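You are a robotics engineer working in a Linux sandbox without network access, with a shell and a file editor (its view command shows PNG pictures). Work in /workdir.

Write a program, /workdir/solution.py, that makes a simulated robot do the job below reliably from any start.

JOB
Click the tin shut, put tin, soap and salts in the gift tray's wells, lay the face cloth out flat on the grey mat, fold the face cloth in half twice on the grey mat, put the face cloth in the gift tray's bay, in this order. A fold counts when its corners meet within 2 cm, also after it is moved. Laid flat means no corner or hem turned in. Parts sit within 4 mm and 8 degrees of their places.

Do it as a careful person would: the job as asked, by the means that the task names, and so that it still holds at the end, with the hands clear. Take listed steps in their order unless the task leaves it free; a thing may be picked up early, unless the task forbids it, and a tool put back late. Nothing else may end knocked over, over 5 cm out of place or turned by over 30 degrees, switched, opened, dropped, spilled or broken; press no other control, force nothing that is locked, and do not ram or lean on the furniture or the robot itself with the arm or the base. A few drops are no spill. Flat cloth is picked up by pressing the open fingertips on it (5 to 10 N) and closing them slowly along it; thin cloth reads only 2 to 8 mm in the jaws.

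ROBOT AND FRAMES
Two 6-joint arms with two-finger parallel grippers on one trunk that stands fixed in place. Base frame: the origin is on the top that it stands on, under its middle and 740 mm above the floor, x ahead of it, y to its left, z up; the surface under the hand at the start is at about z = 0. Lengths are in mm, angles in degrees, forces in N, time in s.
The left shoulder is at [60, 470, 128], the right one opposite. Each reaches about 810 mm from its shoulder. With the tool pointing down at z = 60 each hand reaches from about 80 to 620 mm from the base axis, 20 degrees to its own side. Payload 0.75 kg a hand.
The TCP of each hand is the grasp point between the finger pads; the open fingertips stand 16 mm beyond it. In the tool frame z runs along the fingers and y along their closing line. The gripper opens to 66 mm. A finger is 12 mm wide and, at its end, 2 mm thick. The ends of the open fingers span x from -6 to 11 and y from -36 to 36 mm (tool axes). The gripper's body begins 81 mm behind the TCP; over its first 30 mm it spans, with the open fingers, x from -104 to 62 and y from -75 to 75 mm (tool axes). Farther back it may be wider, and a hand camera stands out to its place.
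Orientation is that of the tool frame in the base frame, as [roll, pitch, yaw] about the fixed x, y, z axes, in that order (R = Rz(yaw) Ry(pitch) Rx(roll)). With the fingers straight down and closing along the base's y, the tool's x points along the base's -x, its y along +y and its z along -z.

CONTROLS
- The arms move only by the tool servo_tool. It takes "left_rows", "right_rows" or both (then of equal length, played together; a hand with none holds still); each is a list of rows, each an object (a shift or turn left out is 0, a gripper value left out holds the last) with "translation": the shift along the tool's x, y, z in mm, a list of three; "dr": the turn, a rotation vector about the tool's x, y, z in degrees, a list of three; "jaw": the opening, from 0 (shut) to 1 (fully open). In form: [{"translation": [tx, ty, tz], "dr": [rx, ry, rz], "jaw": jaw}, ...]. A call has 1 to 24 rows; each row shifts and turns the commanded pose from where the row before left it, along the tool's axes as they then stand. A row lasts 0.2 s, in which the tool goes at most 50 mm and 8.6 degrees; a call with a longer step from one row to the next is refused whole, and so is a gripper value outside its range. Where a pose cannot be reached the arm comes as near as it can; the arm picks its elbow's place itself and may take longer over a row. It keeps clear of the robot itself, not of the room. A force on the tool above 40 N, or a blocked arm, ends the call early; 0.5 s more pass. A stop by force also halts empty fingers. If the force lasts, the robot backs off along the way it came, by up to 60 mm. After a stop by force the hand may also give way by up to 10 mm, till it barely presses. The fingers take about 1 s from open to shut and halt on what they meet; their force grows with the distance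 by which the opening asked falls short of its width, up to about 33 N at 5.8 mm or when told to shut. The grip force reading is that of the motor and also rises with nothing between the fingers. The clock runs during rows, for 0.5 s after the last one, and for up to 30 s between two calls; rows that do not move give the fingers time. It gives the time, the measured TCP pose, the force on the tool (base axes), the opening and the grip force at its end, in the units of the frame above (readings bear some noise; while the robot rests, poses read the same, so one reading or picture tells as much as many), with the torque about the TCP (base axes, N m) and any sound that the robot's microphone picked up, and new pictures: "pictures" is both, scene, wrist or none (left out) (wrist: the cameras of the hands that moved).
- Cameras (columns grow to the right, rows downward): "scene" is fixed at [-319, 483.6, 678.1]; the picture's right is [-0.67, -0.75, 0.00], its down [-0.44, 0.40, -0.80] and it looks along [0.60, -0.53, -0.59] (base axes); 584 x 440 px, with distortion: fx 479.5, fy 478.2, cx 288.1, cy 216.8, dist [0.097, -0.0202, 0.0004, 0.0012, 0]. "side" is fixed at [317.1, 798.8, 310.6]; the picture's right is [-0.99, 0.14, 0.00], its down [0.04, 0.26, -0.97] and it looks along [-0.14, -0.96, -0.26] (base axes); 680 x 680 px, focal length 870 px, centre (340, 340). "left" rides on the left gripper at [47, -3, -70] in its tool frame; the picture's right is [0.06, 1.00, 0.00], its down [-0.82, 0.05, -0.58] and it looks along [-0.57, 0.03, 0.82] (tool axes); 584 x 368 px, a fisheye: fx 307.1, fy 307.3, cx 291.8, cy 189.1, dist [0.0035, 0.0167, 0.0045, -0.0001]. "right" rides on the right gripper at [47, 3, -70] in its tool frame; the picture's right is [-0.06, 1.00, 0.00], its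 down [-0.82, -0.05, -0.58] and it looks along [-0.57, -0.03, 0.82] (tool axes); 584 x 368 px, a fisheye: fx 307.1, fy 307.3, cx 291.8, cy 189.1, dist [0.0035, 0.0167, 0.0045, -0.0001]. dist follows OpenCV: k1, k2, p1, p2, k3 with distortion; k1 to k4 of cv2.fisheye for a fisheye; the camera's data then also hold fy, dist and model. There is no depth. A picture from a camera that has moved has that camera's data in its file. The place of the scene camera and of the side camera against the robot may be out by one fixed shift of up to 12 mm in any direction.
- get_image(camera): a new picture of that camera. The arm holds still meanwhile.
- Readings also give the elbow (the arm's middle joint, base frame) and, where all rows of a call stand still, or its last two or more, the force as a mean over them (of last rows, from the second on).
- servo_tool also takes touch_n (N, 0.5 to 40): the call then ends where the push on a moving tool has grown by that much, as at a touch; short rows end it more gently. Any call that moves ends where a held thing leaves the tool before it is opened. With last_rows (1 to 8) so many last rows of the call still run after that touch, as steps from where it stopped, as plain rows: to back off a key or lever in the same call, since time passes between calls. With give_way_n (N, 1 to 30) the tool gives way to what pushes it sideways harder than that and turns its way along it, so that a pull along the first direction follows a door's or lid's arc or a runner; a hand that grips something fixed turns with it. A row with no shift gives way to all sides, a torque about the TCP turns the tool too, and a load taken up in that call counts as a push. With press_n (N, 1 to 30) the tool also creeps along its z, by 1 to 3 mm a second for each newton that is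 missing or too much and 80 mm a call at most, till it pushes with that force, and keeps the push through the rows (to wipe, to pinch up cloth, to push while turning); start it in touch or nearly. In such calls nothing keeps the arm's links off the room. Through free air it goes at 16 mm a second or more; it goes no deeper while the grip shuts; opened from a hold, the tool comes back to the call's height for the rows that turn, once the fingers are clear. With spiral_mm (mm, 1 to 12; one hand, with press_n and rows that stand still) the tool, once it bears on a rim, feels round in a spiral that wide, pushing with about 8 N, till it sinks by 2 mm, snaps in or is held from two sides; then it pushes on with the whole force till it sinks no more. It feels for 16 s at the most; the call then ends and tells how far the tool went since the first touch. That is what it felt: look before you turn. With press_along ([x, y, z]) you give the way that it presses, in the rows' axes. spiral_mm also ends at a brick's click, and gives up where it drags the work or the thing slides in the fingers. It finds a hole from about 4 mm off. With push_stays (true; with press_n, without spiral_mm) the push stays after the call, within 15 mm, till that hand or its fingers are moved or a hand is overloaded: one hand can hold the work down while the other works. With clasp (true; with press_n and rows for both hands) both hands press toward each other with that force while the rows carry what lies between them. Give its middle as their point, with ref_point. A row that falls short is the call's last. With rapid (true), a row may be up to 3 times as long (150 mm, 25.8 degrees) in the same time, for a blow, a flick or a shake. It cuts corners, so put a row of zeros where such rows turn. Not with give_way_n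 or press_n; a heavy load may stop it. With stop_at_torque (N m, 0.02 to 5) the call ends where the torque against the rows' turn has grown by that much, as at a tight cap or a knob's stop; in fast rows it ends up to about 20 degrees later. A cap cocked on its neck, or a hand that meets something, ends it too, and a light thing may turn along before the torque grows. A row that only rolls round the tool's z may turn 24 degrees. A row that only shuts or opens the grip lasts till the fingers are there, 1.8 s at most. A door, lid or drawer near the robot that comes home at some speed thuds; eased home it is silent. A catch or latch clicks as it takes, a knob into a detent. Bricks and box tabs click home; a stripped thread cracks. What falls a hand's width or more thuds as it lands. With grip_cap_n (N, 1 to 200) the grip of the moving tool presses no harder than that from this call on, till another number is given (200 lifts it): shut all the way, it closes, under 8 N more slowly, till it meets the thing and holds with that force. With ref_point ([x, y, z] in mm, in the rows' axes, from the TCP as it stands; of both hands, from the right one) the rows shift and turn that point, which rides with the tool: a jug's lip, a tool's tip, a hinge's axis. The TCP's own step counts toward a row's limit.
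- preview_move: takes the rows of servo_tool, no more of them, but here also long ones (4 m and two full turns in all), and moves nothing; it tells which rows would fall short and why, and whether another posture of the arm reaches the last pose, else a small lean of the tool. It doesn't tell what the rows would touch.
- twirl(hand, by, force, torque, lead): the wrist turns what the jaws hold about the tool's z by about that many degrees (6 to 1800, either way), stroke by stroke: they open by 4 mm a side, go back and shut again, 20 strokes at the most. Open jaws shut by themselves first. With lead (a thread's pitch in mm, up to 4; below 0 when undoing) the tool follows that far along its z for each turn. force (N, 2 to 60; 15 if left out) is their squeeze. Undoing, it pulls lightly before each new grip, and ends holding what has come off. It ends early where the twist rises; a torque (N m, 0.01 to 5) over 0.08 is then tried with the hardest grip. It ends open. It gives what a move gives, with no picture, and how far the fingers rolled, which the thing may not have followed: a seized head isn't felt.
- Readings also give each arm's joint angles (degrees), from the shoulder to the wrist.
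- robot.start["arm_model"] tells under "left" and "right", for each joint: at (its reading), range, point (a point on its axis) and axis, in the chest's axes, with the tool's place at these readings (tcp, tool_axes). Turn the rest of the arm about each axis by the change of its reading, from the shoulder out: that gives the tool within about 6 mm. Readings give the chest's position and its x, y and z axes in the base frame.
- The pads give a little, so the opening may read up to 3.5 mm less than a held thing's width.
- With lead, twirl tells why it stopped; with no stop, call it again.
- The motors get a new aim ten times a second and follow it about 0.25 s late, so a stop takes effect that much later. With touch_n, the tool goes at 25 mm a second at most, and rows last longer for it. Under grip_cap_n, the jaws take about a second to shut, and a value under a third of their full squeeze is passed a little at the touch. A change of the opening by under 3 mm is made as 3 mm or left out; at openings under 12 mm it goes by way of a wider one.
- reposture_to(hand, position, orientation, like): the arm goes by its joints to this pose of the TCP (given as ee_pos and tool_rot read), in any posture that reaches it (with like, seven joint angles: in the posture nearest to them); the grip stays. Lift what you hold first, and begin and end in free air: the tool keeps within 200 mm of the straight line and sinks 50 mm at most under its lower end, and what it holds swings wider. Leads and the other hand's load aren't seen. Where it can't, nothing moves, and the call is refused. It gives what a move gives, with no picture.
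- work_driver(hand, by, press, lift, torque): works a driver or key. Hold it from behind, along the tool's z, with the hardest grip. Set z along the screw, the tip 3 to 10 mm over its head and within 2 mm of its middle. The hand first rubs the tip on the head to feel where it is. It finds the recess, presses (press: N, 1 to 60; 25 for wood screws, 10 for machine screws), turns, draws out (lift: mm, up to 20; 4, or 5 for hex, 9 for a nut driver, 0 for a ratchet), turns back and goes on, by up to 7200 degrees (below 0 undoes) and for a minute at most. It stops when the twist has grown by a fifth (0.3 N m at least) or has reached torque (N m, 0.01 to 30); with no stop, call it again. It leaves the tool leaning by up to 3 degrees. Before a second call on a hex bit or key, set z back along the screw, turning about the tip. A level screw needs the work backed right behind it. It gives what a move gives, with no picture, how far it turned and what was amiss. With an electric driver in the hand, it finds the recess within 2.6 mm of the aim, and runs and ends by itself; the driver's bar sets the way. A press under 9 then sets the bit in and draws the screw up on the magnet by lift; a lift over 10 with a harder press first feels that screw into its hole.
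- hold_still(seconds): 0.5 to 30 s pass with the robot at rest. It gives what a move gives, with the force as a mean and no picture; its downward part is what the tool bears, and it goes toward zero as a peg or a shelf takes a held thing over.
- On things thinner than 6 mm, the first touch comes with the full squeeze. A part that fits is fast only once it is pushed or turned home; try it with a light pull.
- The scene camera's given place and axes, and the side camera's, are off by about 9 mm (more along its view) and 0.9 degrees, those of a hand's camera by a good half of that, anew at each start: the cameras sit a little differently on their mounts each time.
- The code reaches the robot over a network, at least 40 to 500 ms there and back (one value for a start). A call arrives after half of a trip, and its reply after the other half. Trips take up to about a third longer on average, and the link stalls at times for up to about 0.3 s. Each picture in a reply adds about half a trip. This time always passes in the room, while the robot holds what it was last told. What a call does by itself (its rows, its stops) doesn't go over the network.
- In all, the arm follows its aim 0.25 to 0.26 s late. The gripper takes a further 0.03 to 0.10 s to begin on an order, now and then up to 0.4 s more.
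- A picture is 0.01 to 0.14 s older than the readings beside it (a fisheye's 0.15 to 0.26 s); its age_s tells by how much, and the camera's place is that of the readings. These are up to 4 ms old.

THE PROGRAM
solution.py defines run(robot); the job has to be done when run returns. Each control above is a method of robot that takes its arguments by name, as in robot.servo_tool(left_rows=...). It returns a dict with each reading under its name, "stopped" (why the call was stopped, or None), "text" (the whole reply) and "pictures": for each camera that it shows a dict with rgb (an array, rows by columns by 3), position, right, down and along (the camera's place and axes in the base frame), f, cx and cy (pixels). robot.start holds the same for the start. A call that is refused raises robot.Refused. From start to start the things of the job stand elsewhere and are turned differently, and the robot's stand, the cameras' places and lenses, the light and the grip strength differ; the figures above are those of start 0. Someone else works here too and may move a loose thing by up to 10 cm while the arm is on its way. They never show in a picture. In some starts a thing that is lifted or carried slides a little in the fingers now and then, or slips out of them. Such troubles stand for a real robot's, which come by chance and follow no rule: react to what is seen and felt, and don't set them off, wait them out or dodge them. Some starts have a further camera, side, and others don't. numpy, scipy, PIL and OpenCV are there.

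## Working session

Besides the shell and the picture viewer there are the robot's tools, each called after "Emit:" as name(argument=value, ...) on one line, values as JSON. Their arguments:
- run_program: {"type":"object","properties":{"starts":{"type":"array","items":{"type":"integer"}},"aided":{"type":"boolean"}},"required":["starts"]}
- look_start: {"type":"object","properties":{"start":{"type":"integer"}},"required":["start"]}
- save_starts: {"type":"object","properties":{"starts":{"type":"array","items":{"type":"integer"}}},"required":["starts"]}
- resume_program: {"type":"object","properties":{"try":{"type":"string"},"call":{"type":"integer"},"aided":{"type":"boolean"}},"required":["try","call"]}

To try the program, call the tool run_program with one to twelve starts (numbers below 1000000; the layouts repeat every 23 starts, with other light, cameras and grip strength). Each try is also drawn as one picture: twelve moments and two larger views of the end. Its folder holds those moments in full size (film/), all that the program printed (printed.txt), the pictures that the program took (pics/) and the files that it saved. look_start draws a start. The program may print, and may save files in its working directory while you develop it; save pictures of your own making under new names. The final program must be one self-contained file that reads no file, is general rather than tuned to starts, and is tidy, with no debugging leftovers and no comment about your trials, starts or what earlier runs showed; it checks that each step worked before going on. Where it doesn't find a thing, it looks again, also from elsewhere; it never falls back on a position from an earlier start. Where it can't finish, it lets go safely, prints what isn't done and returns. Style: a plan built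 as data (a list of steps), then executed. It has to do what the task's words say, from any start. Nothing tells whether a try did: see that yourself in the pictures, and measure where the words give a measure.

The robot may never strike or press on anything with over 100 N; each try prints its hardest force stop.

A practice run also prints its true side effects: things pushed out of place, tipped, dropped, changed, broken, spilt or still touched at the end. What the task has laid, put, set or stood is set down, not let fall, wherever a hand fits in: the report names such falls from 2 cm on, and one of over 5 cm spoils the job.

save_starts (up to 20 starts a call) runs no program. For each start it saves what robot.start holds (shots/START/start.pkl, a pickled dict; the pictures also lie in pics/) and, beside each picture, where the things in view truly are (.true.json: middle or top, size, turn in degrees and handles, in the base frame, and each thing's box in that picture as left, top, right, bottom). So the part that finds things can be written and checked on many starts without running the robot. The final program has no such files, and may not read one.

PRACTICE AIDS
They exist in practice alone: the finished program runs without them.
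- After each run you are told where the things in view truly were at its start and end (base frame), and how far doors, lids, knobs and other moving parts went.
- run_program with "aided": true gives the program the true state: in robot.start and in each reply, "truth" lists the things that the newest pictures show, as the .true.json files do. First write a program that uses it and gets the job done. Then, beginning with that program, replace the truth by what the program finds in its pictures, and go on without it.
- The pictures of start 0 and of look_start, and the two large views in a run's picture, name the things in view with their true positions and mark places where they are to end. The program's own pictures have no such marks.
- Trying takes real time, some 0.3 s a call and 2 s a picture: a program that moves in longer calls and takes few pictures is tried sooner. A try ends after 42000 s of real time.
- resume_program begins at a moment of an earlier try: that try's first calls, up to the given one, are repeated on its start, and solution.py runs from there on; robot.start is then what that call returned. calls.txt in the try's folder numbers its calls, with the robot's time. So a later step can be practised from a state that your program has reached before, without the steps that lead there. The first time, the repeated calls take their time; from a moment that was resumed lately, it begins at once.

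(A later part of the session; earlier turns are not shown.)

```bash
cd /workdir && ls && wc -l src/*.py
```

```text
dev
pics
runs
shots
sim
solution.py
src
start0
tmp
   291 src/a_base.py
    86 src/b_rig.py
   229 src/c_edges.py
   250 src/d_world.py
   181 src/e_cloth_view.py
   148 src/f_parts_view.py
   380 src/g_packer.py
   276 src/h_hands.py
   299 src/i_folder.py
    59 src/z_plan.py
  2199 total
```

```bash
cd /workdir && cat src/i_folder.py
```

```text
# ---------------------------------------------------------------- laying out, folding and packing the cloth

class Folder:
    """The steps with the face cloth."""

    SKEW, OVER_RIGHT, OVER_LEFT, ASIDE, FOLDED_X = 8.2, 8.0, -3.0, -5.4, 150.0
    BITE, PRESS = 19, 13
    LIFTING = ((3, 40), (22, 97), (62, 159), (80, 212))
    LAYING = ((133, 204), (133, 146), (119, 115), (80, 75), (40, 35), (14, 9), (0, 0))

    def __init__(self, world, packer):
        self.world, self.packer, self.hands = world, packer, Hands(world)
        self.left, self.right = world.arms
        self.tray_home = self.goal = self.view = None
        self.folds = 0

    # ------------------------------------------------------------ room on the mat

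    def tray_edge(self):
        """How far to the right the tray reaches."""
        return carry(self.world.tray, raised(box_corners((0, 0), TRAY_SIZE), 0))[:, 1].min()

    def make_room(self):
        """Choose the cloth's place on the mat, and slide the tray off it if need be."""
        mat, slack = self.world.mat[:2, 3], (np.array(MAT_SIZE) - CLOTH_SIDE) / 2 - 14
        beside = self.tray_edge() - CLOTH_SIDE / 2 - 18
        self.goal = np.clip([215, beside if -186 < beside < -150 else -150], mat - slack, mat + slack)
        lack = self.goal[1] - beside
        if lack > 3:
            self.tray_home = self.world.tray[:2, 3] if self.tray_home is None else self.tray_home
            self.packer.slide_tray(self.world.tray[:2, 3] + [0, lack + 25])

    def put_tray_back(self):
        if self.tray_home is not None:
            self.packer.slide_tray(self.tray_home)

    # ------------------------------------------------------------ seeing

    def find(self, point=None, height=CLOTH_HEIGHT, scale=1.0, first=None):
        """Look at the cloth where it is expected, else all over the table."""
        spots = [(self.right, self.goal + offset) for offset in ([80, -280], [0, 0], [220, -100], [120, -450])]
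        spots += [(self.left, self.world.tray[:2, 3]), (self.left, np.array([400.0, 150.0]))]
        for arm, spot in ([] if point is None else [(first or self.right, point)]) + spots:
            self.view = self.hands.view(arm, spot, height, scale)
            if self.view is not None:
                return self.view
            scale = 1.0
        raise Trouble("the face cloth could not be found")

    def lies_flat(self):
        sheet = self.view.sheet
        print("!  sheet %.2f" % (self.view.area / CLOTH_SIDE ** 2), sheet.sides.round(), "%.1f" % sheet.misfit, self.view.whole, tell(self))  # DEBUG
        return self.view.open.mean() > 0.93 and sheet.misfit < 13 and np.abs(sheet.sides - CLOTH_SIDE).max() < 12

    def lies_as_strip(self):
        strip = self.view.sheet
        print("!  strip", strip.sides.round(), "%.1f" % strip.misfit)  # DEBUG
        return strip.misfit < 24 and 115 < strip.size[0] < 165 and 260 < strip.size[1] < 310

    def lies_as_square(self):
        square = self.view.sheet
        print("!  square", square.sides.round(), "%.1f" % square.misfit)  # DEBUG
        return square.misfit < 28 and 110 < square.size.min() and square.size.max() < 170

    def lies_in_bay(self):
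        outline = carry(inverse(self.world.tray), raised(self.view.outline, 0))
        return np.percentile(outside_box(outline, BAY_CENTRE, BAY_SIZE), 95) < 6

    def next_action(self):
        """Look at the cloth afresh and tell which action its state calls for."""
        self.find(None if self.view is None else self.view.middle, LAYER * 2 ** self.folds - 3)
        if self.folds == 2 and self.lies_in_bay():
            return self.put_tray_back
        if outside_box(carry(inverse(self.world.tray), raised(self.view.middle, 0)), (0, 0), TRAY_SIZE) < 0:
            raise Trouble("the face cloth lies across the gift tray")
        if self.folds == 2 and self.lies_as_square():
            return self.pack
        if self.folds and self.lies_as_strip():
            return self.fold_twice
        return self.lay_flat

    def clean_corners(self):
        corners = [corner for corner in self.view.corners() if corner.flaw < 6]
        print("   corners", [(c.point.round(), round(c.inward), round(float(c.flaw), 1)) for c in corners])  # DEBUG
        return corners

    def left_reaches(self, corner):
        return self.hands.leaned(self.left, stance(corner.inside(24), 0, -90), most=30) is not None

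    def overhang(self, sheet):
        return outside_box(carry(inverse(self.world.mat), raised(sheet.corners, 0)), (0, 0), MAT_SIZE).max()

    # ------------------------------------------------------------ laying out

    def draw_out(self):
        """Draw the heap by its best corner to the far left of the mat."""
        end = np.array([425.0, min(max(self.goal[1] + 115, -25), self.tray_edge() - 30)])
        corners = self.clean_corners()
        if corners:
            start = min(corners, key=lambda corner: corner.flaw + norm(corner.point - end) / 40).inside(22)
        else:
            start = self.view.front(unit(end - self.view.middle), 18)
        self.hands.slide({self.right: (start, end)})
        self.find(end + unit(start - end) * 150)

    def swing_round(self):
        """Draw the corner that is to lie near and left toward its place, which frees the corner next to it."""
        end = np.array([190.0, self.goal[1] + 115])
        start = min(self.clean_corners(), key=lambda corner: norm(corner.point - end)).inside(22)
        print("!  swing", start.round(), end.round())  # DEBUG
        self.hands.slide({self.right: (start, end)})
        self.find(self.goal + [60, -20])

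    def near_hem(self):
        """Two neighbouring corners, left and right, by which both hands can draw the cloth to its place."""
        pairs = [(a, b) for a, b in product(self.clean_corners(), repeat=2)
                 if 200 < norm(a.point - b.point) < 295 and 62 < bearing(a.point - b.point) < 150
                 and (self.view.middle - a.point) @ across(b.point - a.point) > 0 and self.left_reaches(a)]
        return min(pairs, default=None,
                   key=lambda pair: pair[0].flaw + pair[1].flaw + abs(bearing(pair[0].point - pair[1].point) - 90) / 3)

    def spread(self, hem):
        """Draw the hem taut and square to the mat, then toward the robot."""
        starts = [corner.inside(24) for corner in hem]
        ends = np.array([102.0, self.goal[1]]) + [[0, 133], [0, -128]]
        x = max(min(start[0] for start in starts) - 10, ends[0][0])
        self.hands.slide({arm: (start, np.array([x, end[1]]), end)
                          for arm, start, end in zip((self.left, self.right), starts, ends)})
        self.find(self.goal)

    def free_run(self, start, way, most):
        """How far a fingertip can draw the cloth that way before it nears the tray, the robot or the wall."""
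        for length in range(0, int(most), 5):
            point = start + way * (length + 5)
            if (point[0] > 530 and way[0] > 0 or point[0] < (110 if point[1] > -130 else 40) and way[0] < 0
                    or point[1] > self.tray_edge() - 28 and way[1] > 0 or point[1] < -580 and way[1] < 0
                    or not 175 < norm(point - self.right.base) < 660):
                return length
        return most

    def draw(self, way, length):
        start = self.view.front(way, 18)
        shift = way * self.free_run(start, way, length)
        print("!  draw", start.round(), shift.round())  # DEBUG
        self.hands.slide({self.right: (start, start + shift)})
        self.find(self.view.middle + shift)

    def move_by(self, shift):
        """Draw the flat cloth by a shift, or by as much of it as there is room for."""
        def gain(way):
            wanted = max(shift @ way, 0)
            return wanted ** 2 - (wanted - min(self.free_run(self.view.front(way, 18), way, wanted), wanted)) ** 2

        way = max((heading(bearing(shift) + more) for more in sorted(range(-60, 61, 15), key=abs)), key=gain)
        self.draw(way, shift @ way + 8)

    def unroll(self):
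        """Draw the cloth away from what is turned under, which rolls out behind it."""
        square = self.view.full_square()
        rim = np.vstack([line_edge(a, b, 10)[:, :2] for a, b in zip(square, np.roll(square, -1, 0))] + [square])
        lack = np.maximum(outside_polygon(rim, self.view.outline), 0.1)
        way = -unit(lack ** 2 @ (rim - square.mean(0)))
        length = 2 * lack.max() + 90
        short = length - self.free_run(self.view.front(way, 18), way, length)
        if short > 30:
            self.draw(-way, short)
        self.draw(way, length)

    def lay_flat(self):
        self.folds = 0
        self.find()
        for attempt in range(3):
            if self.view.area < (0.45 if attempt else 0.8) * CLOTH_SIDE ** 2:
                self.draw_out()
        self.smooth()

    def smooth(self):
        spread = False
        for attempt in range(8):
            if self.lies_flat():
                sheet = self.view.sheet
                shift, askew = self.goal - sheet.middle, abs(bearing(sheet.ahead))
                print("!  place", shift.round(), round(askew), round(self.overhang(sheet)))  # DEBUG
                if askew < 11 and np.all(np.abs(shift) < [32, 22]) and self.overhang(sheet) < 3 * attempt + 2:
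                    return
                if askew < 7:
                    self.move_by(shift)
                elif shift[0] < -45 and self.left_reaches(sheet.corner(2)):
                    self.spread((sheet.corner(2), sheet.corner(3)))
                else:
                    self.move_by(shift + [90, 0])
            elif self.near_hem() and not spread:
                self.spread(self.near_hem())
                spread = True
            elif attempt == 0 and self.clean_corners():
                self.swing_round()
            else:
                self.unroll()
        raise Trouble("the face cloth would not lie flat")

    # ------------------------------------------------------------ folding

    def fold_once(self):
        """Turn the far hem over toward the robot, askew by what the second fold will take back."""
        sheet = self.view.sheet
        far_right, far_left, near_left, near_right = sheet.corners
        side = unit(near_left - near_right)
        way, twist = across(side), math.degrees((self.OVER_LEFT - self.OVER_RIGHT) / CLOTH_SIDE)
        hems = [Hem(self.left, (far_left, far_right), (near_left, near_right), 25, 1,
                    side * self.SKEW + way * self.OVER_LEFT, twist),
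                Hem(self.right, (far_right, far_left), (near_right, near_left), 25, 1,
                    side * self.SKEW + way * self.OVER_RIGHT, twist)]
        self.hands.turn_over(hems, self.FOLDED_X - min(near_left[0], near_right[0]) - Hem.DRAG)
        self.folds = 1
        self.find(hems[0].lying - side * 140 - way * 70, 2 * LAYER - 3, 0.8)
        if not self.lies_as_strip():
            raise Trouble("the first fold's corners do not meet")

    def fold_twice(self):
        """Turn the strip's right end over onto its left end, so that the first fold comes to lie on itself."""
        strip = self.view.sheet
        far_right, far_left, near_left, near_right = strip.corners
        aside = self.ASIDE + np.clip(strip.sides[1] - strip.sides[3], -8, 8)
        hem = Hem(self.right, (near_right, far_right), (near_left, far_left), 50, 2, strip.ahead * aside,
                  length=strip.size[1])
        self.hands.turn_over([hem], min(near_left[1] + 70 - self.tray_edge(), near_right[1] + 335, 50))
        self.folds = 2
        self.hands.wipe(hem)
        self.find(hem.lying + (hem.along - hem.way) * 70, 3 * LAYER, 0.65)
        if not self.lies_as_square():
            raise Trouble("the second fold's corners do not meet")

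    # ------------------------------------------------------------ packing

    def corner_grip(self, square):
        """A pose that pinches an open edge beside the four corners, and the way from there into the cloth."""
        corner, arm = square.corners[2], self.left
        legs = unit(square.corners[[1, 3]] - corner)
        for side, tilt, flip in product((1, 0), sorted(range(-28, 29, 4), key=abs), (0, 180)):
            along, inward = legs[side], legs[1 - side]
            point = corner + along * 31 + inward * self.BITE
            pose = swung(stance(point, 0, arm.facing(point, bearing(along) + flip), along * tilt), inward * 13)
            if all(self.hands.fits(arm, shifted(pose, up=up)) for up in (0, 60)):
                return pose, inward
        raise Trouble("the folded face cloth is out of reach")

    def way_into_bay(self, grip, diagonal, middle):
        """A path that lays the hanging cloth along a diagonal of the bay; `middle` is from the grip."""
        tray, choices = self.world.tray, []
        for quarter in range(4):
            spin = bearing(tray[:, 0]) + 45 + 90 * quarter - bearing(diagonal)
            turned = turn([0, 0, spin])[:2, :2]
            point = carry(tray, raised(BAY_CENTRE, 0))[:2] - turned @ middle
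            end = stance(point, BAY_FLOOR + 13, self.left.facing(point, grip[3] + spin), turned @ grip[4:])
            wished = [shifted(end, turned @ diagonal * run, rise) for run, rise in self.LAYING]
            path = [self.hands.leaned(self.left, pose, most=21) for pose in wished]
            if all(pose is not None for pose in path):
                choices.append((abs(end[3] - grip[3]) + 8 * norm(np.subtract(path, wished)[:, 4:]).max(), path))
        if not choices:
            raise Trouble("the bay is out of reach")
        return min(choices, key=lambda choice: choice[0])[1]

    def pack(self):
        """Take the folded cloth by its four corners, so that they stay together, and lay it in the bay."""
        hands, arm, square = self.hands, self.left, self.view.sheet
        self.packer.find_tray()
        corner, diagonal = square.corners[2], unit(square.middle - square.corners[2])
        grip, inward = self.corner_grip(square)
        path = self.way_into_bay(grip, diagonal, square.middle - grip[:2] - inward * 15)
        self.world.park(self.right)
        self.world.travel(arm, shifted(grip, up=60), jaw=FULL_GAP, rest=2, pictures="wrist")
        seen = hands.close_view(arm, 2.5 * LAYER).corner_near(corner, unit(square.corners[[1, 3]] - corner) * 70)
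        print("!  stack", grip.round(), None if seen is None else (seen - corner).round(1), uv(self, across(square.ahead), seen))  # DEBUG
        if seen is None:
            raise Trouble("the folded face cloth is not where it was")
        grip = shifted(grip, seen - corner)
        hands.pinch({arm: grip}, 14, self.PRESS, FULL_GAP)
        print("!  took", arm.gap, (arm.pose() - grip)[:3].round(), tell(self))  # DEBUG
        hands.carry({arm: [hands.reach(arm, shifted(grip, diagonal * run, rise)) for run, rise in self.LIFTING]}, 90)
        print("!  hang", arm.gap, tell(self), path[0].round(), path[-1].round())  # DEBUG
        self.world.travel(arm, path[0], height=212, speed=120)
        hands.carry({arm: path[1:]}, 90)
        print("!  laid", arm.gap, tell(self))  # DEBUG
        hands.rig.stay([arm], 5, jaw=FULL_GAP)
        hands.rise([arm])
        T = turn([0, 0, path[-1][3] - grip[3]])[:2, :2]  # DEBUG
        print("!  free", tell(self, T @ across(square.ahead)))  # DEBUG
        self.find(carry(self.world.tray, raised(BAY_CENTRE, 0))[:2], BAY_FLOOR + 3 * LAYER, 0.65, arm)
        print("!  bay", tell(self, T @ across(square.ahead)), (carry(inverse(self.world.tray), raised(self.view.middle, 0))[:2] - BAY_CENTRE).round())  # DEBUG
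        if not self.lies_in_bay():
            raise Trouble("the face cloth does not lie in the bay")

    def inspect(self):
        if not self.lies_as_square():
            self.find(self.view.middle, BAY_FLOOR + 3 * LAYER, 0.8, self.left)
            if not self.lies_as_square():
                raise Trouble("the face cloth's corners have come apart")
```

```bash
cd /workdir && cat src/h_hands.py src/z_plan.py
```

```text
# ---------------------------------------------------------------- cloth moves

class Hem:
    """One hand's part in a fold. It takes the hem `inset` from a corner, one finger beyond the hem, and turns it
    over till that corner lies `bias` off the lying one. Both come with their neighbours along their hems."""

    DEPTH, GAP, DRAG, RISE, LEAN, OPEN = 46.0, 60.0, 25.0, 85.0, 45, 40.0
    FLAP, EDGE, SKIM = {1: (1.0, 19.5), 2: (0.15, 38.0)}, {1: 3.0, 2: 15.0}, 3.0

    def __init__(self, arm, corners, lying, inset, layers, bias=(0.0, 0.0), twist=0.0, length=CLOTH_SIDE):
        self.arm, self.inset, self.layers, self.bias, self.length = arm, inset, layers, bias, length
        self.corner, self.along = corners[0], unit(corners[1] - corners[0])
        self.lying, self.lying_along = lying[0], unit(lying[1] - lying[0])
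        self.side = np.sign(across(self.along) @ (self.lying - self.corner))
        self.way = across(self.along) * self.side
        self.twist = twist + wrap(bearing(self.lying_along) - bearing(self.along))
        self.tilt = self.end_tilt = self.lean = 0.0
        self.taut = None

    def upright(self):
        point = self.corner + self.along * self.inset + self.way * (self.DEPTH - self.GAP / 2)
        yaw = bearing(self.along if self.layers == 1 else -self.along)
        return stance(point, 0, self.arm.facing(point, yaw), self.along * self.tilt)

    def grip(self, height=0.0):
        """The pose for the pinch, leaning so that one finger meets the cloth as the other meets the mat."""
        back = -self.along * height * math.tan(math.radians(self.tilt))
        return swung(shifted(self.upright(), back, height), self.way * (2 + 2.5 * self.layers))

    def drawn(self, draw):
        return shifted(self.upright(), -self.way * draw, LAYER * self.layers + 6)

    def end(self):
        """Where to let go. The flap in the jaws grows with what the taut cloth lacks of its length."""
        flap = np.polyval(self.FLAP[self.layers], self.length - (self.lying - self.taut[:2]) @ self.way)
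        along = heading(bearing(self.along) + self.twist)
        point = self.lying + self.bias + along * self.inset - across(along) * self.side * flap
        height = LAYER * (self.layers + 1) + self.OPEN / 2 * math.sin(math.radians(self.lean))
        return stance(point, height, self.taut[3] + self.twist, along * self.end_tilt)

    def arc(self, tenths):
        """Poses along the way over. At the top the fingers keep out of the camera's line to the lying corner;
        then they come to lean so that the flap falls forward."""
        end, aside = self.end(), -self.along * (4 + self.end_tilt / 2) * (self.layers > 1)
        return [swung(self.taut + (end - self.taut) * (1 - math.cos(angle)) / 2
                      + np.r_[0, 0, self.RISE, 0, aside] * math.sin(angle),
                      -self.way * self.lean * np.clip(angle - math.pi / 2, 0, 1))
                for angle in np.multiply(tenths, math.pi / 10)]

    def release(self):
        """The poses by which the open fingers draw out from under the flap."""
        end = self.arc([10])[0]
        out = end - np.r_[50 * tool_frame(end)[:3, 2], 0, 0, 0]
        return [out, swung(shifted(out, up=30), self.way * self.lean)]

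    def wipe(self):
        """The poses by which shut fingertips sweep over the flap, just above it, to push out what stands in a ridge."""
        along, end = heading(bearing(self.along) + self.twist), self.end()
        point = self.lying + self.bias + along * 25
        return [np.r_[point - across(along) * self.side * back, 2 * LAYER * self.layers + up, end[3:]]
                for back, up in ((85, 35), (85, self.SKIM + 5), (80, self.SKIM), (10, self.SKIM), (10, 40))]

    def trial(self, changes):
        other = copy.copy(self)
        vars(other).update(changes)
        return other

    def first_poses(self, draw):
        return [shifted(self.drawn(draw), up=35), self.drawn(draw), self.grip(), self.grip(60)]

    def last_poses(self, draw):
        trial = self.trial({"taut": self.drawn(draw), "lying": self.lying - self.way * (draw + self.DRAG)})
        return trial.release() + trial.arc((10, 9, 8, 6, 4, 2)) + trial.wipe()[::3] * (self.layers > 1)


class Hands:
    """The ways of looking at, sliding, pinching and laying cloth."""

    VIEWS = ((470, 150, -20), (520, -150, -20), (520, 90, -20), (540, -90, -20), (540, 0, -20))

    def __init__(self, world):
        self.world, self.rig = world, world.rig
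        self.left, self.right = world.arms

    def glance(self, arm, point, distance, twist, tilt, height):
        """The cloth in two pictures from one pose, the fingers open and shut, each filling in the other."""
        self.world.park(self.left if arm is self.right else self.right)
        camera = self.world.look(arm, point, distance, twist, tilt, 25)
        if camera is None:
            return None
        self.rig.stay([arm], 6, jaw=0, pictures="wrist")
        shut = self.world.camera(arm)
        darker = cv2.GaussianBlur(brightness(camera.rgb) - brightness(shut.rgb), (0, 0), 1.5) > 30
        hidden = ndimage.binary_dilation(ndimage.binary_opening(darker, iterations=2), iterations=4)
        shut.rgb = np.where(hidden[..., None], camera.rgb, shut.rgb)
        return ClothView(shut, height)

    def view(self, arm, point, height=CLOTH_HEIGHT, scale=1.0):
        """The most complete view that can be had of the cloth near a point; None if it does not show."""
        best = None
        for distance, twist, tilt in self.VIEWS:
            view = self.glance(arm, point, distance * scale, twist, tilt, height)
            if view is None or view.area < 3000:
                if best is None and view is not None:
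                    return None
                continue
            print("   view", view.middle, "area %.2f" % (view.area / CLOTH_SIDE ** 2), "open %.2f" % view.open.mean())  # DEBUG
            best = view if best is None or view.open.mean() > best.open.mean() else best
            if view.whole:
                break
            point = view.middle
        return best

    def fits(self, arm, pose):
        return self.world.headroom(pose) > 6 and self.world.can_stand(arm, pose, 20)

    def leaned(self, arm, pose, axis=None, most=45):
        """The pose with the least added lean that suits the arm, along `axis` if given; None if there is none."""
        ways = [heading(arm.outward(pose) + more) for more in (0, 45, -45, 90, -90, 135, -135, 180)]
        for lean in range(0, most + 1, 3):
            for way in (ways if axis is None else [axis, -axis])[:None if lean else 1]:
                candidate = pose + np.r_[0, 0, 0, 0, way * lean]
                if self.fits(arm, candidate):
                    return candidate
        return None

    def reach(self, arm, pose, axis=None):
        found = self.leaned(arm, pose, axis)
        if found is None:
            print("! unreachable", arm.side, pose)  # DEBUG
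            raise Trouble("the face cloth is out of the " + arm.side + " hand's reach")
        return found

    def come_down(self, poses, gap, height):
        """Bring the fingertips from above to `height` over their poses."""
        if len(poses) == 1:
            self.world.park(self.left if self.right in poses else self.right)
        return all(self.world.travel(arm, self.reach(arm, shifted(pose, up=60)), jaw=gap, rest=0)
                   for arm, pose in sorted(poses.items(), key=lambda item: item[0] is self.left)) and all(
            self.rig.move({arm: [shifted(pose, up=up)] for arm, pose in poses.items()}, speed=70, rest=0)
            for up in (height + 8, height))

    def rise(self, arms, jaw=None):
        self.rig.move({arm: [self.leaned(arm, shifted(arm.goal, up=50)) if self.fits(arm, arm.goal)
                             else shifted(arm.goal, up=50)] for arm in arms}, speed=120, rest=0, jaw=jaw)

    def slide(self, strokes, force=4.0, height=9):
        """Press shut fingertips on the cloth and draw it along; `strokes` gives each arm's line of points."""
        for apart in (8, 16, 24, 32):
            paths = {}
            for arm, points in strokes.items():
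                side = 1 if arm is self.right else -1
                poses = [stance(point, 0, 90 * side, (-6, apart * side)) if len(strokes) > 1
                         else stance(point, 0, arm.outward(np.mean(points, 0))) for point in points]
                paths[arm] = np.array([self.reach(arm, pose) for pose in poses])
            if len(paths) == 1 or min(room_between(*poses) for poses in zip(*paths.values())) > 15:
                break
        else:
            raise Trouble("the hands have no room side by side")
        if self.come_down({arm: path[0] for arm, path in paths.items()}, 0, height):
            run = np.r_[0, np.cumsum(np.max([norm(np.diff(path[:, :2], axis=0)) for path in paths.values()], 0) + 1)]
            marks = np.r_[np.linspace(0, run[-1], int(np.clip(run[-1] / 18, 3, 16)) + 1)[1:], run[-1]]
            self.rig.play({arm: [None] * 7 + [shifted(np.array([np.interp(mark, run, values) for values in path.T]),
                                                      up=height) for mark in marks]
                           for arm, path in paths.items()}, press_n=force)
        self.rise(strokes)

    def pinch(self, grips, height, force, gap):
        """Press the open fingertips down from `height` over their poses and close them slowly."""
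        down = np.mean([-tool_frame(pose)[2, :3] for pose in grips.values()], 0)
        if all(self.rig.move({arm: [shifted(pose, up=up)] for arm, pose in grips.items()}, speed=70, rest=0)
               for up in (height + 9, height)):
            for still in (7, 3, 3):
                if self.rig.stay(grips, still + 4, press_n=force, press_along=unit(down).tolist(),
                                 jaw={arm: min(arm.gap, gap) * np.r_[np.ones(still), 2 / 3, 1 / 3, 0] for arm in grips}):
                    break
        if not self.holds(grips):
            raise Trouble("the face cloth was not caught")

    def holds(self, arms):
        return all(2.5 < arm.gap < 30 and arm.grip > 2 for arm in arms)

    def carry(self, paths, speed, **options):
        if not (self.rig.move(paths, speed=speed, **options) and self.holds(paths)):
            raise Trouble("the face cloth slipped from the fingers")

    def suit(self, hems, options, poses):
        """Give each hem one of the earliest options whose poses suit its arm and keep the hands apart."""
        fitting = []
        for hem in hems:
            trials = ((rank, option, poses(hem.trial(option))) for rank, option in enumerate(options))
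            fitting.append(list(islice((trial for trial in trials if all(self.fits(hem.arm, pose) for pose in trial[2])), 6)))
        for choice in sorted(product(*fitting), key=lambda choice: sum(rank ** 2 for rank, _, _ in choice)):
            if len(hems) == 1 or min(map(room_between, choice[0][2], choice[1][2])) > 35:
                for hem, (_, option, _) in zip(hems, choice):
                    vars(hem).update(option)
                return True
        return False

    def lay_out_moves(self, hems, draw):
        """Tilt the hands as little, and lean them at the end as far, as may be; the draw, cut short if need be."""
        starts = [{"tilt": tilt} for tilt in sorted(range(-36, 37, 4), key=abs)]
        ends = [{"lean": lean, "end_tilt": tilt}
                for lean in range(Hem.LEAN, -1, -5) for tilt in sorted(range(-24, 25, 4), key=abs)]
        for draw in np.r_[np.arange(draw, 10, -12), 10]:
            if (self.suit(hems, starts, lambda hem: hem.first_poses(draw))
                    and self.suit(hems, ends, lambda hem: hem.last_poses(draw))):
                return draw
        raise Trouble("there is no room to fold the face cloth")

    def close_view(self, arm, height):
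        """The cloth in the newest picture, from close by; what is dark beyond and between the fingertips is shadow."""
        camera = self.world.camera(arm)
        tips = camera.pixels(carry(arm.true_tool(), TIP + np.outer([-1, 1], [0, arm.gap / 2, 0])))
        rows, columns = np.indices(camera.rgb.shape[:2])
        between = np.abs(columns - tips[:, 0].mean()) < np.ptp(tips[:, 0]) / 2 - 15
        return ClothView(camera, height, between | (rows < tips[:, 1].min() - 20))

    def sight_corner(self, hem, corner, legs):
        found = self.close_view(hem.arm, Hem.EDGE[hem.layers]).corner_near(corner, legs)
        print("!  corner", None if found is None else (found - corner).round(1))  # DEBUG
        return found

    def aim(self, hems):
        """From the top of the arc, see where the lying corners are; a cloth that has swung round lands askew."""
        seen = [self.sight_corner(hem, hem.lying, (hem.lying_along * 90, -hem.way * 70)) for hem in hems]
        if all(corner is not None for corner in seen):
            swing = (seen[0] - hems[0].lying - seen[-1] + hems[-1].lying) @ hems[0].way
            for hem in hems:
                hem.bias = hem.bias - hems[0].along * 0.36 * np.clip(swing, -14, 14)
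        for hem, corner in zip(hems, seen):
            hem.lying = hem.lying if corner is None else corner

    def turn_over(self, hems, draw):
        """Pinch the hems, draw the cloth taut, carry them over onto the lying corners and let the flaps fall."""
        rig, arms, thickness = self.rig, [hem.arm for hem in hems], LAYER * hems[0].layers
        draw = self.lay_out_moves(hems, draw)
        print("!  plan", round(draw), [(h.tilt, h.lean, h.end_tilt) for h in hems], uv(self, hems[0].way, hems[0].lying))  # DEBUG
        if self.left not in arms:
            self.world.park(self.left)
        for hem in hems[::-1]:
            self.world.travel(hem.arm, hem.grip(60), jaw=Hem.GAP, rest=0)
        rig.move({hem.arm: [hem.grip(45)] for hem in hems}, speed=70, rest=2, pictures="wrist")
        for hem in hems:
            hem.corner = self.sight_corner(hem, hem.corner, (hem.along * 90, hem.way * 60))
            if hem.corner is None:
                raise Trouble("the face cloth is not where it was")
        self.pinch({hem.arm: hem.grip() for hem in hems}, thickness + 3, 6, Hem.GAP)
        print("!  took", [arm.gap for arm in arms], [(hem.arm.pose() - hem.grip())[:3].round() for hem in hems], uv(self, hems[0].way, hems[0].lying))  # DEBUG
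        closer = (hems[-1].grip() - hems[0].grip() - arms[-1].pose() + arms[0].pose())[:2] @ hems[0].along
        for hem in hems:
            hem.inset += closer / 2
        self.carry({hem.arm: [hem.drawn(3), hem.drawn(draw)] for hem in hems}, 70)
        for hem in hems:
            hem.taut = np.r_[hem.arm.pose()[:3], hem.arm.goal[3:]]
            hem.lying = hem.lying - hem.way * (draw + Hem.DRAG)
        print("!  taut", [hem.taut[:3].round(1) for hem in hems], uv(self, hems[0].way, hems[0].lying))  # DEBUG
        self.carry({hem.arm: hem.arc(range(1, 6)) for hem in hems}, 90, rest=2, pictures="wrist")
        self.aim(hems)
        print("!  apex", ["%.1f" % (hem.length - (hem.lying - hem.taut[:2]) @ hem.way) for hem in hems], uv(self, hems[0].way, hems[0].lying))  # DEBUG
        self.carry({hem.arm: hem.arc(range(6, 10)) for hem in hems}, 80, rest=0)
        self.carry({hem.arm: hem.arc([10]) for hem in hems}, 60)
        print("!  down", [(arm.pose() - arm.goal)[:3].round() for arm in arms], uv(self, hems[0].way, hems[0].lying))  # DEBUG
        rig.stay(arms, 3, jaw=Hem.OPEN)
        print("!  open", uv(self, hems[0].way, hems[0].lying))  # DEBUG
        rig.move({hem.arm: hem.release() for hem in hems}, speed=70, rest=2, pictures="wrist")
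        print("!  done", uv(self, hems[0].way, hems[0].lying), tell(self, hems[0].way))  # DEBUG

    def wipe(self, hem):
        poses = hem.wipe()
        self.rig.go(hem.arm, *poses[:2], speed=80, jaw=0)
        self.rig.go(hem.arm, *poses[2:4], speed=50)
        self.rig.go(hem.arm, poses[4], speed=80, rest=4, jaw=FULL_GAP, pictures="wrist")
        print("!  wiped", uv(self, hem.way, hem.lying), tell(self, hem.way))  # DEBUG


# ---------------------------------------------------------------- the plan

Step = namedtuple("Step", "name action mend", defaults=[None])
MOST_MENDS = 4


def plan(world):
    """The steps in their order. After a trouble, a step's `mend` tells which action to go on from."""
    packer = Packer(world)
    folder = Folder(world, packer)
    return [
        Step("find the gift tray and the grey mat", world.survey),
        Step("click the tin shut", packer.shut_tin),
        Step("put the tin in its well", partial(packer.fill_well, SHUT_TIN)),
        Step("put the soap in its well", partial(packer.fill_well, SOAP)),
        Step("put the salts in their well", partial(packer.fill_well, SALTS)),
        Step("make room on the mat", folder.make_room),
        Step("lay the face cloth out flat", folder.lay_flat, folder.next_action),
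        Step("fold the face cloth in half", folder.fold_once, folder.next_action),
        Step("fold the face cloth in half again", folder.fold_twice, folder.next_action),
        Step("put the face cloth in the bay", folder.pack, folder.next_action),
        Step("have the gift tray where it stood", folder.put_tray_back),
        Step("have the face cloth still folded", folder.inspect),
    ]


def clear_hands(world):
    """Set down whatever is held, let go, and take both hands up and away."""
    rig = world.rig
    for arm in world.arms:
        if arm.gap > 2 and arm.grip > 2:
            rig.go(arm, shifted(arm.goal, up=min(8 - arm.goal[2], 0)), touch_n=12)
            rig.stay([arm], 3, jaw=min(arm.gap + 30, FULL_GAP))
        if arm.goal[2] < 90:
            rig.go(arm, world.within_reach(arm, shifted(arm.goal, up=95 - arm.goal[2])), speed=100)
    for arm in world.arms[::-1]:
        world.travel(arm, world.rest_pose(arm))


def run(robot):
    world = World(Rig(robot))
    steps = plan(world)
    index, mends, troubled = 0, 0, False
    while index < len(steps):
        try:
            if troubled:
                index = [step.action for step in steps].index(steps[index].mend())
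            steps[index].action()
            index, troubled = index + 1, False
        except (Trouble, robot.Refused) as trouble:
            print("! could not " + steps[index].name + ":", trouble)
            clear_hands(world)
            mends, troubled = mends + 1, True
            if steps[index].mend is None or mends > MOST_MENDS:
                print("! not done:", "; ".join(step.name for step in steps[index:]))
                return
    clear_hands(world)
```

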